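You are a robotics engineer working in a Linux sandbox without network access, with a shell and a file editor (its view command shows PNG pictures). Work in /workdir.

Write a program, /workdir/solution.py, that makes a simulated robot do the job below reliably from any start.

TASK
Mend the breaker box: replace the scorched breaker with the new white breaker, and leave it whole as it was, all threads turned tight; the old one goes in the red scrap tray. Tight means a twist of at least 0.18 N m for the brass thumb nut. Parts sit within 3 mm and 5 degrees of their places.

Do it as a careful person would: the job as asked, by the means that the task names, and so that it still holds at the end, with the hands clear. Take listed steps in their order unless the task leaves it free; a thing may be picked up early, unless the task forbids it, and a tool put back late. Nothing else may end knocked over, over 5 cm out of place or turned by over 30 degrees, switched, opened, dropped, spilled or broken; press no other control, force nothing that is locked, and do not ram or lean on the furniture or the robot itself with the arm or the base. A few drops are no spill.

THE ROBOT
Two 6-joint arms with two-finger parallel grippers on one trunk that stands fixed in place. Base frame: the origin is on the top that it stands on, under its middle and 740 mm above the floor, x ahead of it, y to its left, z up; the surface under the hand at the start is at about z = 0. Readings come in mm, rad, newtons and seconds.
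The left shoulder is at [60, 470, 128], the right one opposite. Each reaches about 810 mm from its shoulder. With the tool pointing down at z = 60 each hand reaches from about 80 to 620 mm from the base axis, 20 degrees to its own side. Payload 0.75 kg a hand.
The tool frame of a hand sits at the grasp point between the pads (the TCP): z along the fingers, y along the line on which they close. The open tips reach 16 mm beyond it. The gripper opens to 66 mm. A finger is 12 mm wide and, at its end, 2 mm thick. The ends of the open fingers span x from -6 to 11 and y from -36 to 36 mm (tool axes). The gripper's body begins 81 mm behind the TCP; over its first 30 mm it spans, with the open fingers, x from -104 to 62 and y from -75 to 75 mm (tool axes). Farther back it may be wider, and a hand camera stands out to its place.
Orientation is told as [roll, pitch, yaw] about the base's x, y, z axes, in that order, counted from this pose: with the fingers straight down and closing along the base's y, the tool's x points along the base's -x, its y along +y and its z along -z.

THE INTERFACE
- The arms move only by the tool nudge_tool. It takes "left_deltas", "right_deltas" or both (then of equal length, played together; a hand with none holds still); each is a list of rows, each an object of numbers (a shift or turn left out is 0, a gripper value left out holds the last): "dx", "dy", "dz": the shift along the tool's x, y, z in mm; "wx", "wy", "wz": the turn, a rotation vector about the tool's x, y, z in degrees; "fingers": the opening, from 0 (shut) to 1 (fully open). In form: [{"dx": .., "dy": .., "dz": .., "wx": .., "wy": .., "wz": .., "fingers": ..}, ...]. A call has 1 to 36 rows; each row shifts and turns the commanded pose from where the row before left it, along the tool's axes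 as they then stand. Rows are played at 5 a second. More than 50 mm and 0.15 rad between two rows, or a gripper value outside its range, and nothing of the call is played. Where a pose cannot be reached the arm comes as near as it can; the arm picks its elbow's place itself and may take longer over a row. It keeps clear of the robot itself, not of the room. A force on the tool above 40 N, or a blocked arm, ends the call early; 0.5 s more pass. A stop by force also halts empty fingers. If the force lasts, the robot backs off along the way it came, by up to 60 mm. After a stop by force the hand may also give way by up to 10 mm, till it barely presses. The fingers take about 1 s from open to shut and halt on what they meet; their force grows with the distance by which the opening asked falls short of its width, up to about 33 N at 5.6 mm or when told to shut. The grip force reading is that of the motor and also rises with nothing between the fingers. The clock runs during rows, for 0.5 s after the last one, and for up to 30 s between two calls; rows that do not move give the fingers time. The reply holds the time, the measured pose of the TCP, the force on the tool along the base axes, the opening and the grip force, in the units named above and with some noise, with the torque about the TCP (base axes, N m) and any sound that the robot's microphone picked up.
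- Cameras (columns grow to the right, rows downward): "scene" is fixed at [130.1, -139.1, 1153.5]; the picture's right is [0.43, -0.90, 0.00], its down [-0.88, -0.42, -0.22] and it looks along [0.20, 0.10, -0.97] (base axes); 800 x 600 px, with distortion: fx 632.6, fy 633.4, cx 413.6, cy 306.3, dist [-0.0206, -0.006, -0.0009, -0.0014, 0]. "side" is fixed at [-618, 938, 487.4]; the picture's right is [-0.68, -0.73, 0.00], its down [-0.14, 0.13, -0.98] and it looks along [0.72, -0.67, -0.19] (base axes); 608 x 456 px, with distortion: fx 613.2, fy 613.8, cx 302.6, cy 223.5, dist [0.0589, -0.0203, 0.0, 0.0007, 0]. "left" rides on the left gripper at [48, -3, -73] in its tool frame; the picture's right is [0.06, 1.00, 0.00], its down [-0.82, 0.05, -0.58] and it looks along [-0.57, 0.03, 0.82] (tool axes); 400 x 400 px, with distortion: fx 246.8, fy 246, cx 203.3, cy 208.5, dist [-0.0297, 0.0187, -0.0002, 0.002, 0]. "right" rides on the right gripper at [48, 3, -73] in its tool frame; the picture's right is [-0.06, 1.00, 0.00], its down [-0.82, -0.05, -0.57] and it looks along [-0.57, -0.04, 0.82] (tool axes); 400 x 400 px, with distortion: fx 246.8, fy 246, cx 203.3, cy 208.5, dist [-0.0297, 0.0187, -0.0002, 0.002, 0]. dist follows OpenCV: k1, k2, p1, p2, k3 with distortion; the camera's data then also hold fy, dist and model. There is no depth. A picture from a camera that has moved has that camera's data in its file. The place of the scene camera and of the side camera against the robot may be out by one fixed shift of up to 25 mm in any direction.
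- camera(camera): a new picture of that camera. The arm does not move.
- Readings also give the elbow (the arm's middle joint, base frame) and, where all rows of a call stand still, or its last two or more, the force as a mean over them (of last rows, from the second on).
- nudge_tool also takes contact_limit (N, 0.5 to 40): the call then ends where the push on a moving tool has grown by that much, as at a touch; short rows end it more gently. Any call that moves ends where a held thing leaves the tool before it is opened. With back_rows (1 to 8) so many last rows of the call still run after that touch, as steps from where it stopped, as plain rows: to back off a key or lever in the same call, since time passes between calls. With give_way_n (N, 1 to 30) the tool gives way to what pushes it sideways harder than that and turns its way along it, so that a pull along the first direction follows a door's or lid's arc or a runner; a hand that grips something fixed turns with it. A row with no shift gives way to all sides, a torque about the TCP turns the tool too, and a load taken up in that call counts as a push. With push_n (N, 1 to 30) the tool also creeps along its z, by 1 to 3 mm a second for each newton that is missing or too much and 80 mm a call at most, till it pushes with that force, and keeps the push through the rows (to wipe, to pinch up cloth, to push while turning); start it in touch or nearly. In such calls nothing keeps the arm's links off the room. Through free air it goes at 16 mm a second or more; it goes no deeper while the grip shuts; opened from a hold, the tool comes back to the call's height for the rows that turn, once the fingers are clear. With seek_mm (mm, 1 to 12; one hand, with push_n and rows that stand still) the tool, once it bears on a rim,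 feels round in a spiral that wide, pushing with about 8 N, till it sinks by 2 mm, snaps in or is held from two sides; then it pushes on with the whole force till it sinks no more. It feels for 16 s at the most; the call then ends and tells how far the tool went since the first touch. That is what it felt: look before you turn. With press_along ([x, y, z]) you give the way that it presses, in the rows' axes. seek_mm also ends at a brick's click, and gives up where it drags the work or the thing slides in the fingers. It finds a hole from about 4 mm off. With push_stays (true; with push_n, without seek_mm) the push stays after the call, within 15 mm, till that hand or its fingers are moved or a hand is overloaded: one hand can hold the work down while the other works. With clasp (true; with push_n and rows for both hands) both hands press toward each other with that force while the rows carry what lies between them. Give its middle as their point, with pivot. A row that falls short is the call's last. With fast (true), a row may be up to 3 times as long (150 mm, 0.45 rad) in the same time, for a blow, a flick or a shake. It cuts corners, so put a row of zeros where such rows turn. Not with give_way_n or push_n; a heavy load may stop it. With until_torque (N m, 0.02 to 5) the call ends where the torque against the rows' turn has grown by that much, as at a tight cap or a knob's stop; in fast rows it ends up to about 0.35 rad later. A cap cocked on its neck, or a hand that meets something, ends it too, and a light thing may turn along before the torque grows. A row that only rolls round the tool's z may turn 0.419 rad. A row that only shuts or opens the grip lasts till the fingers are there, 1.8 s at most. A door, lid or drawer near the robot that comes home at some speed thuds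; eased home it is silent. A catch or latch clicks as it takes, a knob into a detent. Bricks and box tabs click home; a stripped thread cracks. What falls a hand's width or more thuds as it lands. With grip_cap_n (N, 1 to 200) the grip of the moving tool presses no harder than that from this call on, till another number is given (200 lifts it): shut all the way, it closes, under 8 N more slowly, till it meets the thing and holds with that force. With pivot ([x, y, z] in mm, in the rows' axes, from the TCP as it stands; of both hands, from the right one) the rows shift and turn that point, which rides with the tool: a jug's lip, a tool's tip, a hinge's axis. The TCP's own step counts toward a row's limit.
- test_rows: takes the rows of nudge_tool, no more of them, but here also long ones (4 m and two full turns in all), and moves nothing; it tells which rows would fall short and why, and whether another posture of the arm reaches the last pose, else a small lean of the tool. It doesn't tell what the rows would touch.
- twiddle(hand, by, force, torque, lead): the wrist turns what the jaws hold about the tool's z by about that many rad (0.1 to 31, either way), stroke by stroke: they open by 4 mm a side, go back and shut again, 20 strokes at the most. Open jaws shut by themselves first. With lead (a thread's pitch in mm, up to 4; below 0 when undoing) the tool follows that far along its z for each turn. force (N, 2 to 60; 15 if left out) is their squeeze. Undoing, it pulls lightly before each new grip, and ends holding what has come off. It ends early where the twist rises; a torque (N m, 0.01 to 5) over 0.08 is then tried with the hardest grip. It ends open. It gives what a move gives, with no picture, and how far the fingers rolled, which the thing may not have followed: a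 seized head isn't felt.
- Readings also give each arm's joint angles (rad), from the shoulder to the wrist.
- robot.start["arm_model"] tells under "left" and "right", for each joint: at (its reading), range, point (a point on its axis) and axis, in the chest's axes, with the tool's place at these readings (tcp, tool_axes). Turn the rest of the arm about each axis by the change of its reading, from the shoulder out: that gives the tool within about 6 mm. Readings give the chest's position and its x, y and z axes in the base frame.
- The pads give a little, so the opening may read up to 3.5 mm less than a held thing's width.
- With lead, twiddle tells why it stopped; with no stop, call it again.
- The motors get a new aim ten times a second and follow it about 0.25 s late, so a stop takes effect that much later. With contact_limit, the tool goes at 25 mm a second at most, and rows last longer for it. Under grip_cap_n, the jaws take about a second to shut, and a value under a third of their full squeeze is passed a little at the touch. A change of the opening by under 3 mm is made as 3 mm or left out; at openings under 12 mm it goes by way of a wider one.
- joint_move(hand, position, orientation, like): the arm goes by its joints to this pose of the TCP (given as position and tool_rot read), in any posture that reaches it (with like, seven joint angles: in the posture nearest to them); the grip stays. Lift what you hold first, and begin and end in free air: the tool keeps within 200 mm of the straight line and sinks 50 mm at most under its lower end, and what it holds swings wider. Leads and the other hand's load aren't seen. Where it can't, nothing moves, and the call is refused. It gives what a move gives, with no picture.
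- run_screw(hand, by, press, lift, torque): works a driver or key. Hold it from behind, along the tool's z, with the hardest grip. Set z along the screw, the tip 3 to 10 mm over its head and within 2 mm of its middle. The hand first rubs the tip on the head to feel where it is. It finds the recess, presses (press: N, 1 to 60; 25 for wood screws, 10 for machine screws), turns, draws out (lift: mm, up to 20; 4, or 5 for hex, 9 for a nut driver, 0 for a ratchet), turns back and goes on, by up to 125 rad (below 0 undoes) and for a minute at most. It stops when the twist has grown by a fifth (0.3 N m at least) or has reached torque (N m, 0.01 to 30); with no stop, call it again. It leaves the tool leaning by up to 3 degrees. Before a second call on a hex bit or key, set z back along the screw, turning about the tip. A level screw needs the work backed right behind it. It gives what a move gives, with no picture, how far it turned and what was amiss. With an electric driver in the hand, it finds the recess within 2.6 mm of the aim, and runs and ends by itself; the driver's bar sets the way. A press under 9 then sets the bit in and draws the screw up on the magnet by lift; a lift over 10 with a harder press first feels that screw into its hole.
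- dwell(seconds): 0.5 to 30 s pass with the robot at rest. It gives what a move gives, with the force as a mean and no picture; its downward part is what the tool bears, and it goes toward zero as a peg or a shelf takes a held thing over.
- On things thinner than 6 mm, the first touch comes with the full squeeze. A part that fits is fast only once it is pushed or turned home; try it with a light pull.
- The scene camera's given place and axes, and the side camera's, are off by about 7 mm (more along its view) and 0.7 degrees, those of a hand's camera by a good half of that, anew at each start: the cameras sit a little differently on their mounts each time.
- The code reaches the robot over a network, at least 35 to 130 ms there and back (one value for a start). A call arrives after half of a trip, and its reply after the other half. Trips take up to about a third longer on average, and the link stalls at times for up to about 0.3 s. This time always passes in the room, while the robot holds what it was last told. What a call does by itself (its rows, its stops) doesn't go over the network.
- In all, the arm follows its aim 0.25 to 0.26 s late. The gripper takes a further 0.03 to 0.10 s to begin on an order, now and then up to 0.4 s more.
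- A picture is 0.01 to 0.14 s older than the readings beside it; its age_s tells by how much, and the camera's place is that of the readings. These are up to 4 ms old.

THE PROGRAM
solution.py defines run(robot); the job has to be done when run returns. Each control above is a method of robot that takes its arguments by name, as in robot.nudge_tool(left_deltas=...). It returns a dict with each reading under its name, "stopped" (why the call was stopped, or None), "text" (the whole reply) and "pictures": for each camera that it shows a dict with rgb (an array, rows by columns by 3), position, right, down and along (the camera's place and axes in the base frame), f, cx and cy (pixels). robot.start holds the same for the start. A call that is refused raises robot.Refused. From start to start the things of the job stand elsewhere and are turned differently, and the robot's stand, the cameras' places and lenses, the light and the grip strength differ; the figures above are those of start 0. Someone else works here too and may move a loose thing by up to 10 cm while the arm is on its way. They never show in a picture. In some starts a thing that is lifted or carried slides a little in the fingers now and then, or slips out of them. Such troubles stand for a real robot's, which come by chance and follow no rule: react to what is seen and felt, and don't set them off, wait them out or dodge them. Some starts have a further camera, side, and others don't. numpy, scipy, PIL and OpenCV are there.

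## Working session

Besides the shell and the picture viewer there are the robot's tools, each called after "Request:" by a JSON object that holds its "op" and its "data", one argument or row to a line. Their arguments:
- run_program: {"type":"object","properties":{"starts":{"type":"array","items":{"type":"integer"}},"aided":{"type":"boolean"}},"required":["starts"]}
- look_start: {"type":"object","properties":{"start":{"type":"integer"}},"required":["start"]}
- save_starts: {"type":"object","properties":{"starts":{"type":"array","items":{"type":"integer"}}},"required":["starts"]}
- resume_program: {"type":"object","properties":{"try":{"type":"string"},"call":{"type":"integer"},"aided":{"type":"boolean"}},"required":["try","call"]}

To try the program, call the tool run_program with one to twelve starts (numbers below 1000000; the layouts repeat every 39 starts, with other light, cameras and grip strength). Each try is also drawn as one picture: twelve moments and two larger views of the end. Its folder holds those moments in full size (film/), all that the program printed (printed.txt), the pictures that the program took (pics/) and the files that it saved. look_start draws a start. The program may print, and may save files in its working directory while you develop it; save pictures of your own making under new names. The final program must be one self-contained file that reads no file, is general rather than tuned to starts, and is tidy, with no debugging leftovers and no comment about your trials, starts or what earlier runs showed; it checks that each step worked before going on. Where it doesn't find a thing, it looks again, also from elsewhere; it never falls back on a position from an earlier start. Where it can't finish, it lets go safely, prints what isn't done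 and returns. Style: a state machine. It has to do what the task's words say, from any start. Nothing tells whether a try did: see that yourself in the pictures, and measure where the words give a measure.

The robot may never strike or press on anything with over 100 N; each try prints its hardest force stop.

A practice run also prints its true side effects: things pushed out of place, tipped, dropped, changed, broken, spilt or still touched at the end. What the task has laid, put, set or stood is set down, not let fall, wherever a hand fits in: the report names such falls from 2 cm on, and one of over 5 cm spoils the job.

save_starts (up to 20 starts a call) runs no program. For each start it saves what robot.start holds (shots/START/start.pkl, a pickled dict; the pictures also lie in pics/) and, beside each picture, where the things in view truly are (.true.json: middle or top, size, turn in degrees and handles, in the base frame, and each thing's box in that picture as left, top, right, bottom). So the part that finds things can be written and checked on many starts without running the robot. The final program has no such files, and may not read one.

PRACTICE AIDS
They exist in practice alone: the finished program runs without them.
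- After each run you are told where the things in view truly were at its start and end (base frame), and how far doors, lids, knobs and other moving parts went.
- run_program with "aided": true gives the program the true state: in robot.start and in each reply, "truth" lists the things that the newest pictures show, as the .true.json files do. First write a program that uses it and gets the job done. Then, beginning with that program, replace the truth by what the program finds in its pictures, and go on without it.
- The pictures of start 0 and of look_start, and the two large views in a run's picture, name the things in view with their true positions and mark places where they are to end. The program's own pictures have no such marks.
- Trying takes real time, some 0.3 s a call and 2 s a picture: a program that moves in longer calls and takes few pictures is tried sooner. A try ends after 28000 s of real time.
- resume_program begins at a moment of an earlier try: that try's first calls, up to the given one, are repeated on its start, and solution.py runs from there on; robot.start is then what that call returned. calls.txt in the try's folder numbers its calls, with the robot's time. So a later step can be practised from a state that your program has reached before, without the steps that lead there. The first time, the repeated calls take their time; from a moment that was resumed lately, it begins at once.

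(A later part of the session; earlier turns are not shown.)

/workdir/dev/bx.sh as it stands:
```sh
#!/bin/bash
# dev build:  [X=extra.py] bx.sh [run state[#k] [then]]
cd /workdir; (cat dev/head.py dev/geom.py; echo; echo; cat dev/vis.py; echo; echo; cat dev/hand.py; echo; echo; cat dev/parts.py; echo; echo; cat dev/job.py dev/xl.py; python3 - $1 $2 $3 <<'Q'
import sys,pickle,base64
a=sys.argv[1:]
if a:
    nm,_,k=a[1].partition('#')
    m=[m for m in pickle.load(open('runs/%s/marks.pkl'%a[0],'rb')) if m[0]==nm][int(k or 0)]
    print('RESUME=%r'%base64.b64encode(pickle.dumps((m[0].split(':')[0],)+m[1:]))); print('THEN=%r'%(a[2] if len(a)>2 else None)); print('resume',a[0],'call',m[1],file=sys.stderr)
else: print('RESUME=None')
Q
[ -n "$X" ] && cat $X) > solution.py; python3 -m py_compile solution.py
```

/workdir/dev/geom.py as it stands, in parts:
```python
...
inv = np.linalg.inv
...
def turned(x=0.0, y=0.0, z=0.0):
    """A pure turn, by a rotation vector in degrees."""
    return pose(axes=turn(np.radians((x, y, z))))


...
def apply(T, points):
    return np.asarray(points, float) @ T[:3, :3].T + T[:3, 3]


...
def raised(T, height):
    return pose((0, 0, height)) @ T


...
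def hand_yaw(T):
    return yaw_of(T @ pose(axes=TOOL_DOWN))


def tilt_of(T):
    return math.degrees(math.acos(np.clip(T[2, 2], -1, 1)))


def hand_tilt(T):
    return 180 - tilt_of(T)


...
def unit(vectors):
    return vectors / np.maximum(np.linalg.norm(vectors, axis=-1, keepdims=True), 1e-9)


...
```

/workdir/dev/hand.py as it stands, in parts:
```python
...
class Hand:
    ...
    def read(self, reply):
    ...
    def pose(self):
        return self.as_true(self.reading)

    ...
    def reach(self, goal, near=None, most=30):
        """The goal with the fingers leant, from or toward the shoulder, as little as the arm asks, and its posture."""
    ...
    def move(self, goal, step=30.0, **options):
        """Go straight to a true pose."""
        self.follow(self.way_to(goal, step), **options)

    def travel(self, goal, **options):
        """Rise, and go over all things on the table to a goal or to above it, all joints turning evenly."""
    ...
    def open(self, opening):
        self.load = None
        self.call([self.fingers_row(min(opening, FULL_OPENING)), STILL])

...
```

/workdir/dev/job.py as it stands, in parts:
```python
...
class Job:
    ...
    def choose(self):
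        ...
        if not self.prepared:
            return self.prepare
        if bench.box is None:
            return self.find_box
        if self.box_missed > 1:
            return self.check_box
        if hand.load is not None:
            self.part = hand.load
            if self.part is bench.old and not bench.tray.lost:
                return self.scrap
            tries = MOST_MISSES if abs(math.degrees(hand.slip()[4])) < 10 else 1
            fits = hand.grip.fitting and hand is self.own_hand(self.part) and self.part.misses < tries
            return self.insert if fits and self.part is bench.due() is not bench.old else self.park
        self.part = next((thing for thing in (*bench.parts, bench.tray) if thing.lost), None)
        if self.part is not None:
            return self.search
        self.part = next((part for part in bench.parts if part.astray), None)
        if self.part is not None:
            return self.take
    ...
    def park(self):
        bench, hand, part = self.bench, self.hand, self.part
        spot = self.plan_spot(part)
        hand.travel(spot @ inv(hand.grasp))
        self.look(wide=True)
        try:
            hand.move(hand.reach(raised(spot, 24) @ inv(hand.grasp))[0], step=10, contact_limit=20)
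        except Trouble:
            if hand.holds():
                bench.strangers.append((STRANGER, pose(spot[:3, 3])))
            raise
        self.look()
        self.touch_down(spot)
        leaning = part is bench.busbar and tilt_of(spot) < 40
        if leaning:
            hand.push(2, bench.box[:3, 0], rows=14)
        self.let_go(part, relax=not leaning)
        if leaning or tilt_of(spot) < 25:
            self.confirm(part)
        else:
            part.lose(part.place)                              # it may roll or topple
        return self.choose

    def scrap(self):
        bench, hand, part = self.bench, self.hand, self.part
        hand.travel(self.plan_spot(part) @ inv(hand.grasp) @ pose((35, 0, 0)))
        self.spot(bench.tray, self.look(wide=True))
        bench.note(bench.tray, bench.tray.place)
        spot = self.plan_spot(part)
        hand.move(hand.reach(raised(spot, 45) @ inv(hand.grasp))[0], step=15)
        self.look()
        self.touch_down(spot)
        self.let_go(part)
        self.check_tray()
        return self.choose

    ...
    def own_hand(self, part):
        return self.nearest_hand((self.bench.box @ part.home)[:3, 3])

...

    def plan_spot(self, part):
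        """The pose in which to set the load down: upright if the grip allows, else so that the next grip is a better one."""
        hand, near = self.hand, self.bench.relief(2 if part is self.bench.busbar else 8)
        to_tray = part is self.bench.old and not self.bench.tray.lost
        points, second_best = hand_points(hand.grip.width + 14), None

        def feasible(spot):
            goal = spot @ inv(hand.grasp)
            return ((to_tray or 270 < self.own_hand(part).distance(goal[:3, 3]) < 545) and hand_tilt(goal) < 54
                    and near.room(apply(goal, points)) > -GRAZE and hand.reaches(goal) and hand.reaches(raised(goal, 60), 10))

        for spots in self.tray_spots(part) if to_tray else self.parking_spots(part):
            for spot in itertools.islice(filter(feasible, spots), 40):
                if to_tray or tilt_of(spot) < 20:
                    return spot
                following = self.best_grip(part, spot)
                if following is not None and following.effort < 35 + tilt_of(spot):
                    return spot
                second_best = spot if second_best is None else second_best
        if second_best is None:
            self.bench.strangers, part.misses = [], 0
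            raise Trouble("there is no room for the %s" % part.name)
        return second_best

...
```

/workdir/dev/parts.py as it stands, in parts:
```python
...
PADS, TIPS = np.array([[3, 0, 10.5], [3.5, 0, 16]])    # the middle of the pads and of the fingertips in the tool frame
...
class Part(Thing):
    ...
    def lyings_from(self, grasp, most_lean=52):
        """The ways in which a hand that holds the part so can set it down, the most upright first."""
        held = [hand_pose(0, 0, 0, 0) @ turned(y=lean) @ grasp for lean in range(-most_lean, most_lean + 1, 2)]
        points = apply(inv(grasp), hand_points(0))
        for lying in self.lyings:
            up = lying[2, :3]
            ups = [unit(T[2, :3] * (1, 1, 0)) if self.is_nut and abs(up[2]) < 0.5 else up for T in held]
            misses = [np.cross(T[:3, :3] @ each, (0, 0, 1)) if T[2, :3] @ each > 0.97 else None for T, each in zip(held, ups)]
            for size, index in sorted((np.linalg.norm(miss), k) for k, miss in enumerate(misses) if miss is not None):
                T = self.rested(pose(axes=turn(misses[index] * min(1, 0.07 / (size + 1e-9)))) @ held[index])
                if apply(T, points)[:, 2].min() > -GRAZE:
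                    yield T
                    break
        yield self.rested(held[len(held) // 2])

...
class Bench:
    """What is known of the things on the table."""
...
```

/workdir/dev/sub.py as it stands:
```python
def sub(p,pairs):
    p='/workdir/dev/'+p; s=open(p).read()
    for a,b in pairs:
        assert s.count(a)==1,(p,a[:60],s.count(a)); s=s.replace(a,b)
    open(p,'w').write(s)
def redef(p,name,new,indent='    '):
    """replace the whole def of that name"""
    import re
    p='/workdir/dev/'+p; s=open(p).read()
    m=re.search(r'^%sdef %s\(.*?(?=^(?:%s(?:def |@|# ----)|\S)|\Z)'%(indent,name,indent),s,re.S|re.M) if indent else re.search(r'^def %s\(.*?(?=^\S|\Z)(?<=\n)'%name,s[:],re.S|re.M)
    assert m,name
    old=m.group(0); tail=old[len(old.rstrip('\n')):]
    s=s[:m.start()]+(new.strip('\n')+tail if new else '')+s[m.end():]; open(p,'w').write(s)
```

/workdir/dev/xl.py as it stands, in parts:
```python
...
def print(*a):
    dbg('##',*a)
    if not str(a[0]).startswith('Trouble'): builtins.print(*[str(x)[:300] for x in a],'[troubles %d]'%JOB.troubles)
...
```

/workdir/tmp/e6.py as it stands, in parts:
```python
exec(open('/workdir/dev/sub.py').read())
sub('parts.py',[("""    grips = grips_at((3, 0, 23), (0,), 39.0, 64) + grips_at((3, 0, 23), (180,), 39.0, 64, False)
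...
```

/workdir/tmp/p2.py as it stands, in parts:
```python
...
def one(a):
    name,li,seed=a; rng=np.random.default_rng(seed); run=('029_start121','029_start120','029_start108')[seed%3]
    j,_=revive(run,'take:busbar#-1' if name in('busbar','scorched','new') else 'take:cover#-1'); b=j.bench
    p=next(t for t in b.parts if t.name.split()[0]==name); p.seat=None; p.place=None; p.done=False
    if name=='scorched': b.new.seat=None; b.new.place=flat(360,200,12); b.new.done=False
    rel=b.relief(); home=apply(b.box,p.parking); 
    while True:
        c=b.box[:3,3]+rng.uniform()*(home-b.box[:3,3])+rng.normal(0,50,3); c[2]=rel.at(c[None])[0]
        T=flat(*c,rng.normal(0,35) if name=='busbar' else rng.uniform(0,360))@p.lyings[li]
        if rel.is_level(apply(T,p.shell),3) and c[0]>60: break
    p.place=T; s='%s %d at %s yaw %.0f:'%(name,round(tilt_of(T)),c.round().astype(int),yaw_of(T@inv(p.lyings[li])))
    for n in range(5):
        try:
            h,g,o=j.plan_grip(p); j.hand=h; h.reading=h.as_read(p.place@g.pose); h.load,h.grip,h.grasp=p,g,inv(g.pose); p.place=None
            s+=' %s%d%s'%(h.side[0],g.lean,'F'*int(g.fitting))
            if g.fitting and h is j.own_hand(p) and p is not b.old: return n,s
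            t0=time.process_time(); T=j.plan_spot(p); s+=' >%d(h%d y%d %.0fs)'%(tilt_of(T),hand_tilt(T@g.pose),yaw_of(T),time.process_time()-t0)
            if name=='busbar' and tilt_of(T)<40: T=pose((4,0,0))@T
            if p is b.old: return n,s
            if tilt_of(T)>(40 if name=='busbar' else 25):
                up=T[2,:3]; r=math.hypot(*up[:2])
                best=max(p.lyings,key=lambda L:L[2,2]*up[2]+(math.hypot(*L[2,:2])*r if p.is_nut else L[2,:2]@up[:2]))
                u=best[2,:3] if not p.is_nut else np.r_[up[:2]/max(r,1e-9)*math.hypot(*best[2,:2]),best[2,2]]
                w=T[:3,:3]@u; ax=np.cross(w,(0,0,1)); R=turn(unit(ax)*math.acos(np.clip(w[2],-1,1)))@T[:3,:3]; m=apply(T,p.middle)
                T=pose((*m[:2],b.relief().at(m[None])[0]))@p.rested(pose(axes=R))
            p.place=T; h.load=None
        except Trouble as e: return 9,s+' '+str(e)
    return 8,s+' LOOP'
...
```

```bash
cd /workdir; diff dev/old/job_029.py dev/job.py; diff dev/old/parts_029.py dev/parts.py | head -150
```

```text
14a15
> SKID = 4.5                                             # a hand that goes so far sideways as it presses is off its mark
16c17
< EDGE_GAP = 12.0                                        # the busbar is set on its pins and slid to lean on the board
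---
> EDGE_GAP = 11.0                                        # the busbar is set on its pins and slid to lean on the board
18a20,21
> Hold = collections.namedtuple("Hold", "hand grip opening place effort")      # a way to take a part that lies at a place
> 
190c193
<         leaning = part is bench.busbar and tilt_of(spot) < 25
---
>         leaning = part is bench.busbar and tilt_of(spot) < 40
194c197
<         if tilt_of(spot) < 25:
---
>         if leaning or tilt_of(spot) < 25:
411c414
<             yield bench.support(view, pixel, thing.size[2] / 2, relief)
---
>             yield apply(thing.borne(view, pixel, thing.lyings[0], relief), thing.middle)
432,433c435
<         heading = math.degrees(math.atan2(*(point - self.hand.arm.shoulder)[1::-1]))
<         poses = [flat(*point[:2], 0, heading + yaw) @ hand_pose(-back, 0, height, 0)
---
>         poses = [flat(*point[:2], 0, self.hand.heading(point) + yaw) @ hand_pose(-back, 0, height, 0)
488,489c490
<         """The hand, the grip and the opening with which to take a part as it lies."""
<         bench, own, options = self.bench, self.own_hand(part), []
---
>         """The hand, the grip and the opening with which to take a part."""
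492,496c493,507
<             return own, grip, NUT_OPENING if part.is_nut else grip.width + 14
<         bare, close, wide = (bench.relief(margin, part) for margin in (0, 2, 8))
<         sunk = np.clip(bare.at(apply(part.place, [part.middle]))[0] - apply(part.place, part.corners)[:, 2].min(), 0, 12)
<         for place, grip, hand in itertools.product(part.alike(raised(part.place, sunk)), part.grips, self.hands.values()):
<             goal = place @ grip.pose
---
>             return self.own_hand(part), grip, NUT_OPENING if part.is_nut else grip.width + 14
>         best = self.best_grip(part, part.place)
>         if best is None:
>             part.lose(part.place)
>             raise Trouble("the %s cannot be gripped as it lies" % part.name)
>         part.place = best.place
>         return best.hand, best.grip, best.opening
> 
>     def best_grip(self, part, lies):
>         """The best way to take a part that lies so, or None."""
>         own, options = self.own_hand(part), []
>         bare, close, wide = (self.bench.relief(margin, part) for margin in (0, 2, 8))
>         sunk = np.clip(bare.at(apply(lies, [part.middle]))[0] - apply(lies, part.corners)[:, 2].min(), 0, 12)
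>         for place, (grip, effort) in itertools.product(part.alike(lies), zip(part.grips, part.efforts)):
>             goal = raised(place, sunk) @ grip.pose
499,502c510
<             cost = 0.3 * hand_tilt(goal) + 40 * abs(goal[2, 1]) + 30 * (hand is not own)
<             cost += abs(grip.lean) if grip.fitting else 40 + tilt_of(part.best_lying(inv(grip.pose), 46))
<             cost += 0.03 * abs(wrap(hand_yaw(goal) - math.degrees(math.atan2(*(goal[:3, 3] - hand.arm.shoulder)[1::-1]))))
<             for spare, relief, room, penalty in ((14, wide, 1, 0), (14, close, 1, 6), (7, close, 1, 14), (7, bare, -2, 40)):
---
>             for spare, relief, room, penalty in ((14, wide, 1, 0), (14, close, 1, 6), (7, close, 1, 14), (7, bare, -GRAZE, 40)):
505c513,516
<                     options.append((cost + penalty, len(options), place, hand, grip, grip.width + spare))
---
>                     for hand in self.hands.values():
>                         cost = effort + penalty + 0.3 * hand_tilt(goal) + 40 * abs(goal[2, 1]) + 30 * (hand is not own)
>                         cost += 0.03 * abs(wrap(hand_yaw(goal) - hand.heading(goal[:3, 3])))
>                         options.append((cost, goal, Hold(hand, grip, grip.width + spare, place, effort)))
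507,512c518,521
<         for _, _, place, hand, grip, opening in sorted(options):
<             if hand.reaches(place @ grip.pose, most=6) and hand.reaches(backed(place @ grip.pose, 60), most=16):
<                 part.place = raised(place, -sunk)
<                 return hand, grip, opening
<         part.lose(part.place)
<         raise Trouble("the %s cannot be gripped as it lies" % part.name)
---
>         for _, goal, hold in sorted(options, key=lambda option: option[0]):
>             if hold.hand.reaches(goal, most=6) and hold.hand.reaches(backed(goal, 60), most=16):
>                 return hold
>         return None
515,532c524,529
<         """The pose in which to set the load down: as upright as the grip allows, and clear of other things."""
<         bench, hand = self.bench, self.hand
<         lying, bare = part.best_lying(hand.grasp), bench.relief()
<         to_tray = part is bench.old and not bench.tray.lost
<         near = bench.relief(2 if part is bench.busbar else 8)
<         yaw = yaw_of(hand.pose @ hand.grasp @ inv(lying))
<         if to_tray:
<             turns = (yaw - yaw_of(bench.tray.place) + change for change in sorted(range(-180, 180, 30), key=abs))
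<             spots = (bench.tray.place @ flat(0, 0, TRAY_FLOOR, each) @ lying for each in turns)
<         elif part is bench.busbar and tilt_of(lying) < 25:
<             places = sorted(range(-350, 351, 10), key=lambda y: abs(y - part.parking[1]))
<             spots = (bench.box @ pose((BOARD_FRONT - EDGE_GAP, y, 0)) @ turned(y=tilt) for tilt in (6, 3, 1) for y in places)
<             spots = (spot for spot in spots if bare.is_level(apply(spot, part.shell - (14, 0, 0)), 10))
<         else:
<             spots = (flat(*point, yaw + change) @ lying for point, change in bench.free_spots(apply(bench.box, part.parking)))
<             spots = (spot for spot in spots if all(bare.is_level(apply(spot, part.shell), margin) for margin in part.margins))
<         points = hand_points(hand.grip.width + 14)
<         for spot in spots:
---
>         """The pose in which to set the load down: upright if the grip allows, else so that the next grip is a better one."""
>         hand, near = self.hand, self.bench.relief(2 if part is self.bench.busbar else 8)
>         to_tray = part is self.bench.old and not self.bench.tray.lost
>         points, second_best = hand_points(hand.grip.width + 14), None
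> 
>         def feasible(spot):
534,538c531,567
<             if ((to_tray or 270 < self.own_hand(part).distance(goal[:3, 3]) < 545)
<                     and near.room(apply(goal, points)) > 0 and hand.reaches(goal) and hand.reaches(raised(goal, 60), 10)):
<                 return spot
<         bench.strangers, part.misses = [], 0
<         raise Trouble("there is no room for the %s" % part.name)
---
>             return ((to_tray or 270 < self.own_hand(part).distance(goal[:3, 3]) < 545) and hand_tilt(goal) < 54
>                     and near.room(apply(goal, points)) > -GRAZE and hand.reaches(goal) and hand.reaches(raised(goal, 60), 10))
> 
>         for spots in self.tray_spots(part) if to_tray else self.parking_spots(part):
>             for spot in itertools.islice(filter(feasible, spots), 40):
>                 if to_tray or tilt_of(spot) < 20:
>                     return spot
>                 following = self.best_grip(part, spot)
>                 if following is not None and following.effort < 35 + tilt_of(spot):
>                     return spot
>                 second_best = spot if second_best is None else second_best
>         if second_best is None:
>             self.bench.strangers, part.misses = [], 0
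>             raise Trouble("there is no room for the %s" % part.name)
>         return second_best
> 
>     def tray_spots(self, part):
>         """For each way that the load can lie, its poses in the tray."""
>         hand, tray = self.hand, self.bench.tray.place
>         for lying in part.lyings_from(hand.grasp):
>             yaw = yaw_of(hand.pose @ hand.grasp @ inv(lying)) - yaw_of(tray)
>             yield [tray @ flat(0, 0, TRAY_FLOOR, yaw + change) @ lying for change in sorted(range(-180, 180, 30), key=abs)]
> 
>     def parking_spots(self, part):
>         """For each way that the load can lie, its poses on bare ground.  The busbar stands only if it leans on the board."""
>         bench, hand, bare = self.bench, self.hand, self.bench.relief()
>         if part is bench.busbar:
>             places = sorted(range(-350, 351, 10), key=lambda y: abs(y - part.parking[1]))
>             for tilt, yaw in ((6, 0), (3, 0), (1, 0), *itertools.product((15, 24, 34), (0, 180))):
>                 lying = turned(y=tilt) @ turned(z=yaw)
>                 spots = (bench.box @ pose((BOARD_FRONT - EDGE_GAP - 0.2 * tilt, y, 0)) @ lying for y in places)
>                 yield (spot for spot in spots if bare.is_level(apply(spot, part.shell) - 28 * bench.box[:3, 0], 10))
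>         for lying in part.lyings_from(hand.grasp):
>             if part is not bench.busbar or tilt_of(lying) > 40:
>                 yaw = yaw_of(hand.pose @ hand.grasp @ inv(lying))
>                 spots = (flat(*point, yaw + change) @ lying for point, change in bench.free_spots(apply(bench.box, part.parking)))
>                 yield (spot for spot in spots if all(bare.is_level(apply(spot, part.shell), margin) for margin in part.margins))
576a606
>         hand, start = self.hand, self.hand.pose
579,580c609,612
<                 self.hand.push(force)
<         self.hand.push(1)
---
>                 hand.push(force)
>                 if np.linalg.norm((hand.pose - start)[:2, 3]) > SKID:
>                     raise Trouble("the %s hand skids" % hand.side)
>         hand.push(1)
8a9
> GLARE = (250, 160, 80)                                 # orange in full light
9a11
> GRAZE = 1.5                                            # so far the fingertips may be planned to go into the ground
56,60c58,61
< def grips_at(point, yaws, width, most_lean, fitting=True):
<     """Ways to take a part with the pads at a point; the fitting ones serve to put it into the box."""
<     leans = np.arange(-most_lean, most_lean + 1, 4)
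<     return [Grip(hand_pose(*point, yaw) @ turned(y=lean) @ pose(-PADS), width, lean, fitting and abs(lean) <= 12)
<             for yaw in yaws for lean in leans]
---
> def grips_at(point, yaws, width, most_lean, fitting=True, short=0):
>     """Ways to take a part with the pads at a point, or so far short of it; the fitting ones serve to put it into the box."""
>     return [Grip(backed(hand_pose(*point, yaw) @ turned(y=lean) @ pose(-PADS), short), width, lean, fitting and abs(lean) <= 12)
>             for yaw in yaws for lean in range(-most_lean, most_lean + 1, 4)]
64c65
<     """Something to be found.  Its lyings are the ways it can rest, the proper one first."""
---
>     """Something to be found.  Its lyings are the ways it can rest, the proper one first; it looks alike after a period."""
89a91,98
>     def borne(self, view, pixel, lying, relief):
>         """Its pose if it lies so, with its middle at this pixel, on what is under the greater part of it."""
>         ray, middle = view.rays(pixel)[0], apply(lying, self.middle)
>         points = view.eye - middle + ray * ((np.arange(100, -1, -1.0) + middle[2] - view.eye[2]) / ray[2])[:, None]
>         body = apply(lying, self.middle + self.size * lattice(*[np.linspace(-0.5, 0.5, 5)] * 3))
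>         ground = np.percentile(relief.at((points[:, None] + body).reshape(-1, 3)).reshape(len(points), -1), 70, axis=1)
>         return pose(points[np.argmax(points[:, 2] <= ground + 0.01)]) @ lying
> 
99,100c108,109
<     def __init__(self, name, solid, colours, lyings, grips, home, yaw, entry, parking, lean=0, catch=None):
<         super().__init__(name, solid, colours, lyings)
---
>     def __init__(self, name, solid, colours, lyings, grips, home, yaw, entry, parking, lean=0, catch=None, period=360):
>         super().__init__(name, solid, colours, lyings, period)
128,129c137,138
<     def best_lying(self, grasp, most_lean=52):
<         """The most upright way in which a hand that holds the part so can set it down."""
---
>     def lyings_from(self, grasp, most_lean=52):
>         """The ways in which a hand that holds the part so can set it down, the most upright first."""
130a140
>         points = apply(inv(grasp), hand_points(0))
137,139c147,156
<                 if apply(T @ inv(grasp), HAND_BODY)[:, 2].min() > 0:
<                     return T
<         return self.rested(held[len(held) // 2])
---
>                 if apply(T, points)[:, 2].min() > -GRAZE:
>                     yield T
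>                     break
>         yield self.rested(held[len(held) // 2])
> 
>     @functools.cached_property
>     def efforts(self):
>         """For each grip, a measure of how much is left to do before the part can go into the box."""
>         return [abs(grip.lean) if grip.fitting else 40 + tilt_of(next(self.lyings_from(inv(grip.pose), 46)))
>                 for grip in self.grips]
150c167
<     grips = grips_at((0, 0, 54.5), (90, -90), 44.5, 60)
---
>     grips = grips_at((0, 0, 54.5), (90, -90), 44.5, 92)
163,165c180,183
<     grips += grips_at((3, 0, 26.5), (0, 180), 39.0, 64, False)
<     return Part("busbar", BUSBAR, (ORANGE,), ((0, 0), (0, 90), (0, -110)), grips,
<                 home=(31.2, 0, 56), yaw=0, entry=8, parking=(BOARD_FRONT, 40), lean=-4, catch=(2.6, 0, 27.3))
---
>     grips += grips_at((3, 0, 22), (0, 180), 39.0, 112, False, short=3.5)
>     return Part("busbar", BUSBAR, (ORANGE, GLARE), ((0, 0), (0, 54), (0, -60), (0, 90), (0, -110)), grips,
>                 home=(31.2, 0, 56), yaw=0, entry=8, parking=(BOARD_FRONT, 40), lean=-4, catch=(2.6, 0, 27.3),
>                 period=180)
290,296d307
<     @staticmethod
<     def support(view, pixel, height, relief):
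<         """The point that bears a thing whose middle, so high above it, is seen at this pixel."""
<         ray = view.rays(pixel)[0]
<         points = view.eye + ray * ((np.arange(100, -1, -1.0) + height - view.eye[2]) / ray[2])[:, None] - (0, 0, height)
<         return points[np.argmax(points[:, 2] <= relief.at(points) + 0.01)]
< 
306c317
<         """The best fit of a thing whose middle shows near a pixel, lying in any of its ways."""
---
>         """Fits of a thing whose middle shows near a pixel, lying in each of its ways."""
307a319
>         heading = 0 if thing.last_seen is None else math.degrees(math.atan2(-thing.last_seen[0, 1], thing.last_seen[1, 1]))
309d320
<             point = self.support(view, pixel, apply(lying, thing.middle)[2], relief)
311,313c322,329
<             guesses = [flat(*point, yaw) @ lying for yaw in range(0, 1 if round_one else thing.period, 12)]
<             fits.append(align(view, thing.solid, guesses, doubt, 10 + 0.42 * thing.size.max(), others, flat(*point), 6, 3))
<         return max(fits, key=merit)
---
>             yaws = [0] if round_one else heading + np.arange(-thing.period / 2, thing.period / 2, 12)
>             at, reach = pixel, 10 + 0.42 * thing.size.max()
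>             for _ in range(2):
>                 guesses = [thing.borne(view, at, turned(z=yaw) @ lying, relief) for yaw in yaws]
>                 fits.append(align(view, thing.solid, guesses, doubt, reach, others, guesses[0] @ inv(lying), 6, 3))
>                 at, reach = view.project([apply(fits[-1].pose, thing.middle)])[0], reach / 3
>                 yaws = yaw_of(fits[-1].pose @ inv(lying)) + np.array((-4, 0, 4))
>         return fits
316,317c332,334
<         """The best fit of a thing anywhere in a view."""
<         others, relief, best = self.scene(thing), self.relief(without=thing), Fit(None, 0.0, 0)
---
>         """The best fit of a thing anywhere in a view.  The busbar's edges look like the box's, so its colour counts too."""
>         others, relief, fits = self.scene(thing), self.relief(without=thing), []
>         pixels = self.patches(view, thing, others)[:3]
323,327c340,348
<             best = self.detect_fallen(view, thing, others, relief)
<         for pixel in self.patches(view, thing, others)[:3]:
<             if merit(best) < 0.6 or thing.is_nut:
<                 best = max(best, self.detect_at(view, thing, pixel, relief), key=merit)
<         return best
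---
>             fits.append(self.detect_fallen(view, thing, others, relief))
>             pixels += [at for at in view.project([apply(thing.last_seen, thing.middle)]) if view.read(view.free, at[None])]
>         for pixel in pixels:
>             if thing.is_nut or thing is self.busbar or all(merit(found) < 0.6 for found in fits):
>                 fits += self.detect_at(view, thing, pixel, relief)
>         if thing is self.busbar:
>             shown = view.shows(ORANGE, 0.05) | view.shows(GLARE, -0.08)
>             return max(fits, key=lambda found: merit(found) * overlap(view, thing.solid, found.pose, others, shown), default=NO_FIT)
>         return max(fits, key=merit, default=NO_FIT)
```

```bash
cd /workdir; cat > tmp/p3.py <<'E'
exec(open('/workdir/dev/dv.py').read())
B=Bench()
for p in (B.nuts[0],B.new):
    print(p.name)
    seen=set()
    for g,e in zip(p.grips,p.efforts):
        L=list(p.lyings_from(inv(g.pose)))
        s=' '.join('%d/h%d'%(round(tilt_of(T)),round(hand_tilt(T@g.pose))) for T in L)
        if g.lean%8==0 or abs(g.lean) in (60,44,52): print('  ',apply(g.pose,[PADS])[0].round(1),round(hand_yaw(g.pose@turned(y=-g.lean))),g.lean,round(e),s)
E
python3 tmp/p3.py | head -120
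```

```text
left thumb nut
   [ 0.  0. 10.] -90 -8 8 0/h8 8/h0
   [ 0.  0. 10.] -90 0 0 0/h0 0/h0
   [ 0.  0. 10.] -90 8 8 0/h8 8/h0
   [0.  0.  7.5] -90 -176 220 180/h4 176/h0
   [0.  0.  7.5] -90 -168 220 180/h12 168/h0
   [0.  0.  7.5] -90 -160 220 180/h20 160/h0
   [0.  0.  7.5] -90 -152 220 96/h56 180/h28 152/h0
   [0.  0.  7.5] -90 -144 134 90/h54 180/h36 144/h0
   [0.  0.  7.5] -90 -136 130 90/h46 178/h42 136/h0
   [0.  0.  7.5] -90 -128 130 90/h38 170/h42 128/h0
   [0.  0.  7.5] -90 -120 130 90/h30 120/h0
   [0.  0.  7.5] -90 -112 130 90/h22 112/h0
   [0.  0.  7.5] -90 -104 130 90/h14 104/h0
   [0.  0.  7.5] -90 -96 130 90/h6 96/h0
   [0.  0.  7.5] -90 -88 130 90/h2 88/h0
   [0.  0.  7.5] -90 -80 130 90/h10 80/h0
   [0.  0.  7.5] -90 -72 130 90/h18 72/h0
   [0.  0.  7.5] -90 -64 130 8/h56 90/h26 64/h0
   [0.  0.  7.5] -90 -60 50 4/h56 90/h30 60/h0
   [0.  0.  7.5] -90 -56 46 0/h56 90/h34 56/h0
   [0.  0.  7.5] -90 -52 42 0/h52 90/h38 52/h0
   [0.  0.  7.5] -90 -48 40 0/h48 90/h42 48/h0
   [0.  0.  7.5] -90 -44 40 0/h44 88/h44 44/h0
   [0.  0.  7.5] -90 -40 40 0/h40 84/h44 40/h0
   [0.  0.  7.5] -90 -32 40 0/h32 32/h0
   [0.  0.  7.5] -90 -24 40 0/h24 24/h0
   [0.  0.  7.5] -90 -16 40 0/h16 16/h0
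   [0.  0.  7.5] -90 -8 40 0/h8 8/h0
   [0.  0.  7.5] -90 0 40 0/h0 0/h0
   [0.  0.  7.5] -90 8 40 0/h8 8/h0
   [0.  0.  7.5] -90 16 40 0/h16 16/h0
   [0.  0.  7.5] -90 24 40 0/h24 80/h56 24/h0
   [0.  0.  7.5] -90 32 40 0/h32 88/h56 32/h0
   [0.  0.  7.5] -90 40 40 0/h40 90/h50 40/h0
   [0.  0.  7.5] -90 44 42 2/h42 90/h46 44/h0
   [0.  0.  7.5] -90 48 46 6/h42 90/h42 48/h0
   [0.  0.  7.5] -90 52 50 10/h42 90/h38 52/h0
   [0.  0.  7.5] -90 56 130 90/h34 56/h0
   [0.  0.  7.5] -90 60 130 90/h30 60/h0
   [0.  0.  7.5] -90 64 130 90/h26 64/h0
   [0.  0.  7.5] -90 72 130 90/h18 72/h0
   [0.  0.  7.5] -90 80 130 90/h10 80/h0
   [0.  0.  7.5] -90 88 130 90/h2 88/h0
   [0.  0.  7.5] -90 96 130 90/h6 96/h0
   [0.  0.  7.5] -90 104 130 90/h14 104/h0
   [0.  0.  7.5] -90 112 130 90/h22 112/h0
   [0.  0.  7.5] -90 120 130 90/h30 176/h56 120/h0
   [0.  0.  7.5] -90 128 130 90/h38 180/h52 128/h0
   [0.  0.  7.5] -90 136 132 92/h44 180/h44 136/h0
   [0.  0.  7.5] -90 144 140 100/h44 180/h36 144/h0
   [0.  0.  7.5] -90 152 220 180/h28 152/h0
   [0.  0.  7.5] -90 160 220 180/h20 160/h0
   [0.  0.  7.5] -90 168 220 180/h12 168/h0
   [0.  0.  7.5] -90 176 220 180/h4 176/h0
   [ 0.   0.  11.5] -90 -176 220 180/h4 176/h0
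   [ 0.   0.  11.5] -90 -168 216 176/h8 168/h0
   [ 0.   0.  11.5] -90 -160 214 174/h14 160/h0
   [ 0.   0.  11.5] -90 -152 212 96/h56 172/h20 152/h0
   [ 0.   0.  11.5] -90 -144 134 90/h54 172/h28 144/h0
   [ 0.   0.  11.5] -90 -136 130 90/h46 170/h34 136/h0
   [ 0.   0.  11.5] -90 -128 130 90/h38 128/h0
   [ 0.   0.  11.5] -90 -120 130 90/h30 120/h0
   [ 0.   0.  11.5] -90 -112 130 90/h22 112/h0
   [ 0.   0.  11.5] -90 -104 130 90/h14 104/h0
   [ 0.   0.  11.5] -90 -96 130 90/h6 96/h0
   [ 0.   0.  11.5] -90 -88 130 90/h2 88/h0
   [ 0.   0.  11.5] -90 -80 130 90/h10 80/h0
   [ 0.   0.  11.5] -90 -72 130 90/h18 72/h0
   [ 0.   0.  11.5] -90 -64 130 8/h56 90/h26 64/h0
   [ 0.   0.  11.5] -90 -60 50 4/h56 90/h30 60/h0
   [ 0.   0.  11.5] -90 -56 46 0/h56 90/h34 56/h0
   [ 0.   0.  11.5] -90 -52 42 0/h52 90/h38 52/h0
   [ 0.   0.  11.5] -90 -48 40 0/h48 90/h42 48/h0
   [ 0.   0.  11.5] -90 -44 40 0/h44 88/h44 44/h0
   [ 0.   0.  11.5] -90 -40 40 0/h40 84/h44 40/h0
   [ 0.   0.  11.5] -90 -32 40 0/h32 32/h0
   [ 0.   0.  11.5] -90 -24 40 0/h24 24/h0
   [ 0.   0.  11.5] -90 -16 40 0/h16 16/h0
   [ 0.   0.  11.5] -90 -8 40 0/h8 8/h0
   [ 0.   0.  11.5] -90 0 40 0/h0 0/h0
   [ 0.   0.  11.5] -90 8 40 0/h8 8/h0
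   [ 0.   0.  11.5] -90 16 40 0/h16 16/h0
   [ 0.   0.  11.5] -90 24 40 0/h24 80/h56 24/h0
   [ 0.   0.  11.5] -90 32 40 0/h32 88/h56 32/h0
   [ 0.   0.  11.5] -90 40 40 0/h40 90/h50 40/h0
   [ 0.   0.  11.5] -90 44 42 2/h42 90/h46 44/h0
   [ 0.   0.  11.5] -90 48 46 6/h42 90/h42 48/h0
   [ 0.   0.  11.5] -90 52 48 8/h44 90/h38 52/h0
   [ 0.   0.  11.5] -90 56 130 90/h34 56/h0
   [ 0.   0.  11.5] -90 60 130 90/h30 60/h0
   [ 0.   0.  11.5] -90 64 130 90/h26 64/h0
   [ 0.   0.  11.5] -90 72 130 90/h18 72/h0
   [ 0.   0.  11.5] -90 80 130 90/h10 80/h0
   [ 0.   0.  11.5] -90 88 130 90/h2 88/h0
   [ 0.   0.  11.5] -90 96 130 90/h6 96/h0
   [ 0.   0.  11.5] -90 104 130 90/h14 104/h0
   [ 0.   0.  11.5] -90 112 130 90/h22 112/h0
   [ 0.   0.  11.5] -90 120 130 90/h30 120/h0
   [ 0.   0.  11.5] -90 128 130 90/h38 128/h0
   [ 0.   0.  11.5] -90 136 132 92/h44 170/h34 136/h0
   [ 0.   0.  11.5] -90 144 140 100/h44 172/h28 144/h0
   [ 0.   0.  11.5] -90 152 212 172/h20 152/h0
   [ 0.   0.  11.5] -90 160 214 174/h14 160/h0
   [ 0.   0.  11.5] -90 168 216 176/h8 168/h0
   [ 0.   0.  11.5] -90 176 220 180/h4 176/h0
new breaker
   [ 0.   0.  54.5] 90 -88 130 90/h2 88/h0
   [ 0.   0.  54.5] 90 -80 130 90/h10 80/h0
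   [ 0.   0.  54.5] 90 -72 130 90/h18 72/h0
   [ 0.   0.  54.5] 90 -64 130 8/h56 90/h26 64/h0
   [ 0.   0.  54.5] 90 -60 50 4/h56 90/h30 60/h0
   [ 0.   0.  54.5] 90 -56 46 0/h56 90/h34 56/h0
   [ 0.   0.  54.5] 90 -52 42 0/h52 90/h38 52/h0
   [ 0.   0.  54.5] 90 -48 40 0/h48 90/h42 48/h0
   [ 0.   0.  54.5] 90 -44 40 0/h44 90/h46 44/h0
   [ 0.   0.  54.5] 90 -40 40 0/h40 86/h46 40/h0
   [ 0.   0.  54.5] 90 -32 40 0/h32 80/h48 32/h0
   [ 0.   0.  54.5] 90 -24 40 0/h24 24/h0
   [ 0.   0.  54.5] 90 -16 40 0/h16 16/h0
```

```bash
cd /workdir; cat > tmp/e1.py <<'E'
exec(open('/workdir/dev/sub.py').read())
sub('parts.py',[("def lyings_from(self, grasp, most_lean=52):","def lyings_from(self, grasp, most_lean=48):"),
("self.lyings_from(inv(grip.pose), 46)","self.lyings_from(inv(grip.pose), 44)"),
("""            ups = [unit(T[2, :3] * (1, 1, 0)) if self.is_nut and abs(up[2]) < 0.5 else up for T in held]
""","""            ups = [np.r_[math.hypot(*up[:2]) * unit(T[2, :2]), up[2]] if self.is_nut else up for T in held]
""")])
sub('job.py',[("""            if self.part is bench.old and not bench.tray.lost:
                return self.scrap
""","""            if self.part is bench.old and hand is self.own_hand(self.part) and not bench.tray.lost:
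                return self.scrap
"""),
("        spot = self.plan_spot(part)\n        hand.travel(spot @","        spot = self.plan_spot(part)\n        hand.travel(spot @"),
("hand.travel(self.plan_spot(part) @ inv(hand.grasp) @ pose((35, 0, 0)))","hand.travel(self.plan_spot(part, to_tray=True) @ inv(hand.grasp) @ pose((35, 0, 0)))"),
("""        spot = self.plan_spot(part)
        hand.move(hand.reach(raised(spot, 45)""","""        spot = self.plan_spot(part, to_tray=True)
        hand.move(hand.reach(raised(spot, 45)"""),
("def plan_spot(self, part):","def plan_spot(self, part, to_tray=False):"),
("        to_tray = part is self.bench.old and not self.bench.tray.lost\n",""),
])
E
python3 tmp/e1.py; sed -i 's/T=j.plan_spot(p); s+=/T=j.plan_spot(p,p is b.old and h is j.own_hand(p)); s+=/; s/if p is b.old: return n,s/if p is b.old and h is j.own_hand(p): return n,s/' tmp/p2.py; dev/bx.sh; python3 tmp/p3.py | sed -n 5,56p; cat dev/dv.py | head -30
```

```text
   [0.  0.  7.5] -90 -176 220 180/h4 176/h0
   [0.  0.  7.5] -90 -168 220 180/h12 168/h0
   [0.  0.  7.5] -90 -160 220 180/h20 160/h0
   [0.  0.  7.5] -90 -152 220 100/h52 180/h28 152/h0
   [0.  0.  7.5] -90 -144 136 92/h52 180/h36 144/h0
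   [0.  0.  7.5] -90 -136 130 90/h46 178/h42 136/h0
   [0.  0.  7.5] -90 -128 130 90/h38 170/h42 128/h0
   [0.  0.  7.5] -90 -120 130 90/h30 120/h0
   [0.  0.  7.5] -90 -112 130 90/h22 112/h0
   [0.  0.  7.5] -90 -104 130 52/h52 90/h14 104/h0
   [0.  0.  7.5] -90 -96 88 44/h52 90/h6 96/h0
   [0.  0.  7.5] -90 -88 84 44/h44 90/h2 88/h0
   [0.  0.  7.5] -90 -80 84 44/h36 90/h10 80/h0
   [0.  0.  7.5] -90 -72 84 44/h28 90/h18 72/h0
   [0.  0.  7.5] -90 -64 84 44/h20 90/h26 64/h0
   [0.  0.  7.5] -90 -60 84 8/h52 44/h16 90/h30 60/h0
   [0.  0.  7.5] -90 -56 48 4/h52 44/h12 90/h34 56/h0
   [0.  0.  7.5] -90 -52 44 0/h52 44/h8 90/h38 52/h0
   [0.  0.  7.5] -90 -48 40 0/h48 44/h4 90/h42 48/h0
   [0.  0.  7.5] -90 -44 40 0/h44 44/h0 88/h44 44/h0
   [0.  0.  7.5] -90 -40 40 0/h40 44/h4 84/h44 40/h0
   [0.  0.  7.5] -90 -32 40 0/h32 44/h12 32/h0
   [0.  0.  7.5] -90 -24 40 0/h24 44/h20 24/h0
   [0.  0.  7.5] -90 -16 40 0/h16 44/h28 16/h0
   [0.  0.  7.5] -90 -8 40 0/h8 44/h36 8/h0
   [0.  0.  7.5] -90 0 40 0/h0 44/h44 0/h0
   [0.  0.  7.5] -90 8 40 0/h8 44/h36 8/h0
   [0.  0.  7.5] -90 16 40 0/h16 44/h28 16/h0
   [0.  0.  7.5] -90 24 40 0/h24 44/h20 24/h0
   [0.  0.  7.5] -90 32 40 0/h32 44/h12 84/h52 32/h0
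   [0.  0.  7.5] -90 40 40 0/h40 44/h4 90/h50 40/h0
   [0.  0.  7.5] -90 44 42 2/h42 44/h0 90/h46 44/h0
   [0.  0.  7.5] -90 48 46 6/h42 44/h4 90/h42 48/h0
   [0.  0.  7.5] -90 52 50 10/h42 44/h8 90/h38 52/h0
   [0.  0.  7.5] -90 56 84 44/h12 90/h34 56/h0
   [0.  0.  7.5] -90 60 84 44/h16 90/h30 60/h0
   [0.  0.  7.5] -90 64 84 44/h20 90/h26 64/h0
   [0.  0.  7.5] -90 72 84 44/h28 90/h18 72/h0
   [0.  0.  7.5] -90 80 84 44/h36 90/h10 80/h0
   [0.  0.  7.5] -90 88 86 46/h42 90/h2 88/h0
   [0.  0.  7.5] -90 96 94 54/h42 90/h6 96/h0
   [0.  0.  7.5] -90 104 130 90/h14 104/h0
   [0.  0.  7.5] -90 112 130 90/h22 112/h0
   [0.  0.  7.5] -90 120 130 90/h30 172/h52 120/h0
   [0.  0.  7.5] -90 128 130 90/h38 180/h52 128/h0
   [0.  0.  7.5] -90 136 132 92/h44 180/h44 136/h0
   [0.  0.  7.5] -90 144 140 100/h44 180/h36 144/h0
   [0.  0.  7.5] -90 152 220 180/h28 152/h0
   [0.  0.  7.5] -90 160 220 180/h20 160/h0
   [0.  0.  7.5] -90 168 220 180/h12 168/h0
   [0.  0.  7.5] -90 176 220 180/h4 176/h0
   [ 0.   0.  11.5] -90 -176 220 180/h4 176/h0
# dev helpers
import sys,pickle,os,glob,time
for _f in ('head','geom','vis','hand','parts','job'): exec(open(f'/workdir/dev/{_f}.py').read())
np.set_printoptions(precision=1,suppress=True,linewidth=200)
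def tw(T): v=to_twist(T); return np.r_[v[:3],np.degrees(v[3:])]
def rd(rep,side): return pose(rep[side+'_position'],Rotation.from_euler('xyz',rep[side+'_tool_rot']).as_matrix()@TOOL_DOWN)
def shots(path):
    log=pickle.load(open(path,'rb')); last=log[0]['rep']; out=[]
    for i,l in enumerate(log[1:],1):
        if l['name']=='camera':
            side=l['kw']['camera']
            out.append(dict(i=i,side=side,tag=l.get('tag'),pic=l['rep']['pictures'][side],rep=last,truth=l['rep'].get('truth')))
        elif 'left_position' in l['rep']: last=l['rep']
    return out
def handview(s,mount,T=None):
    T=rd(s['rep'],s['side']) if T is None else T; v=View(s['pic'],T@mount); w=s['rep'][s['side']+'_grip_width']
    v.free[v.shadow([apply(T,(FINGER_HULL+(0,w/2,0))*(1,k,1)) for k in(-1,1)])]=0; return v
def draw(view,items,sc=2,rot=True,txt='',others=()):
    im=(255*(view.smooth[...,::-1]/255.)**.7).astype(np.uint8); im=cv2.resize(im,None,fx=sc,fy=sc,interpolation=cv2.INTER_CUBIC)
    for k,(solid,T) in enumerate(items):
        if T is None: continue
        o=Outline(view,solid,T,[x for j,x in enumerate(items) if j!=k and x[1] is not None]+list(others))
        if len(o.points)==0: continue
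        px,n,off,w=o.edges(view,T,2); ok=((np.abs(off)<.9)&(w>.1)).any(1)
        for u,g in zip(px,ok): cv2.circle(im,tuple(int(round(((v+.5)*sc-.5)*16)) for v in u),16 if sc>1.3 else 10,(0,255,0) if g else (255,0,255),-1,cv2.LINE_AA,4)
    if rot and im.shape[0]==im.shape[1]: im=cv2.rotate(im,cv2.ROTATE_180)
    cv2.putText(im,txt,(4,16),0,.5,(0,255,255),1); return im
def mont(ims,cols,out='/workdir/tmp/a.png'):
    h=max(i.shape[0] for i in ims); w=max(i.shape[1] for i in ims)
    ims=[cv2.copyMakeBorder(i,0,h-i.shape[0],0,w-i.shape[1],0) for i in ims]
```

```bash
cd /workdir; (nice python3 tmp/p2.py left,new,scorched,busbar 12 > tmp/p2.out 2>&1 &)
```

```text
(no output)
```

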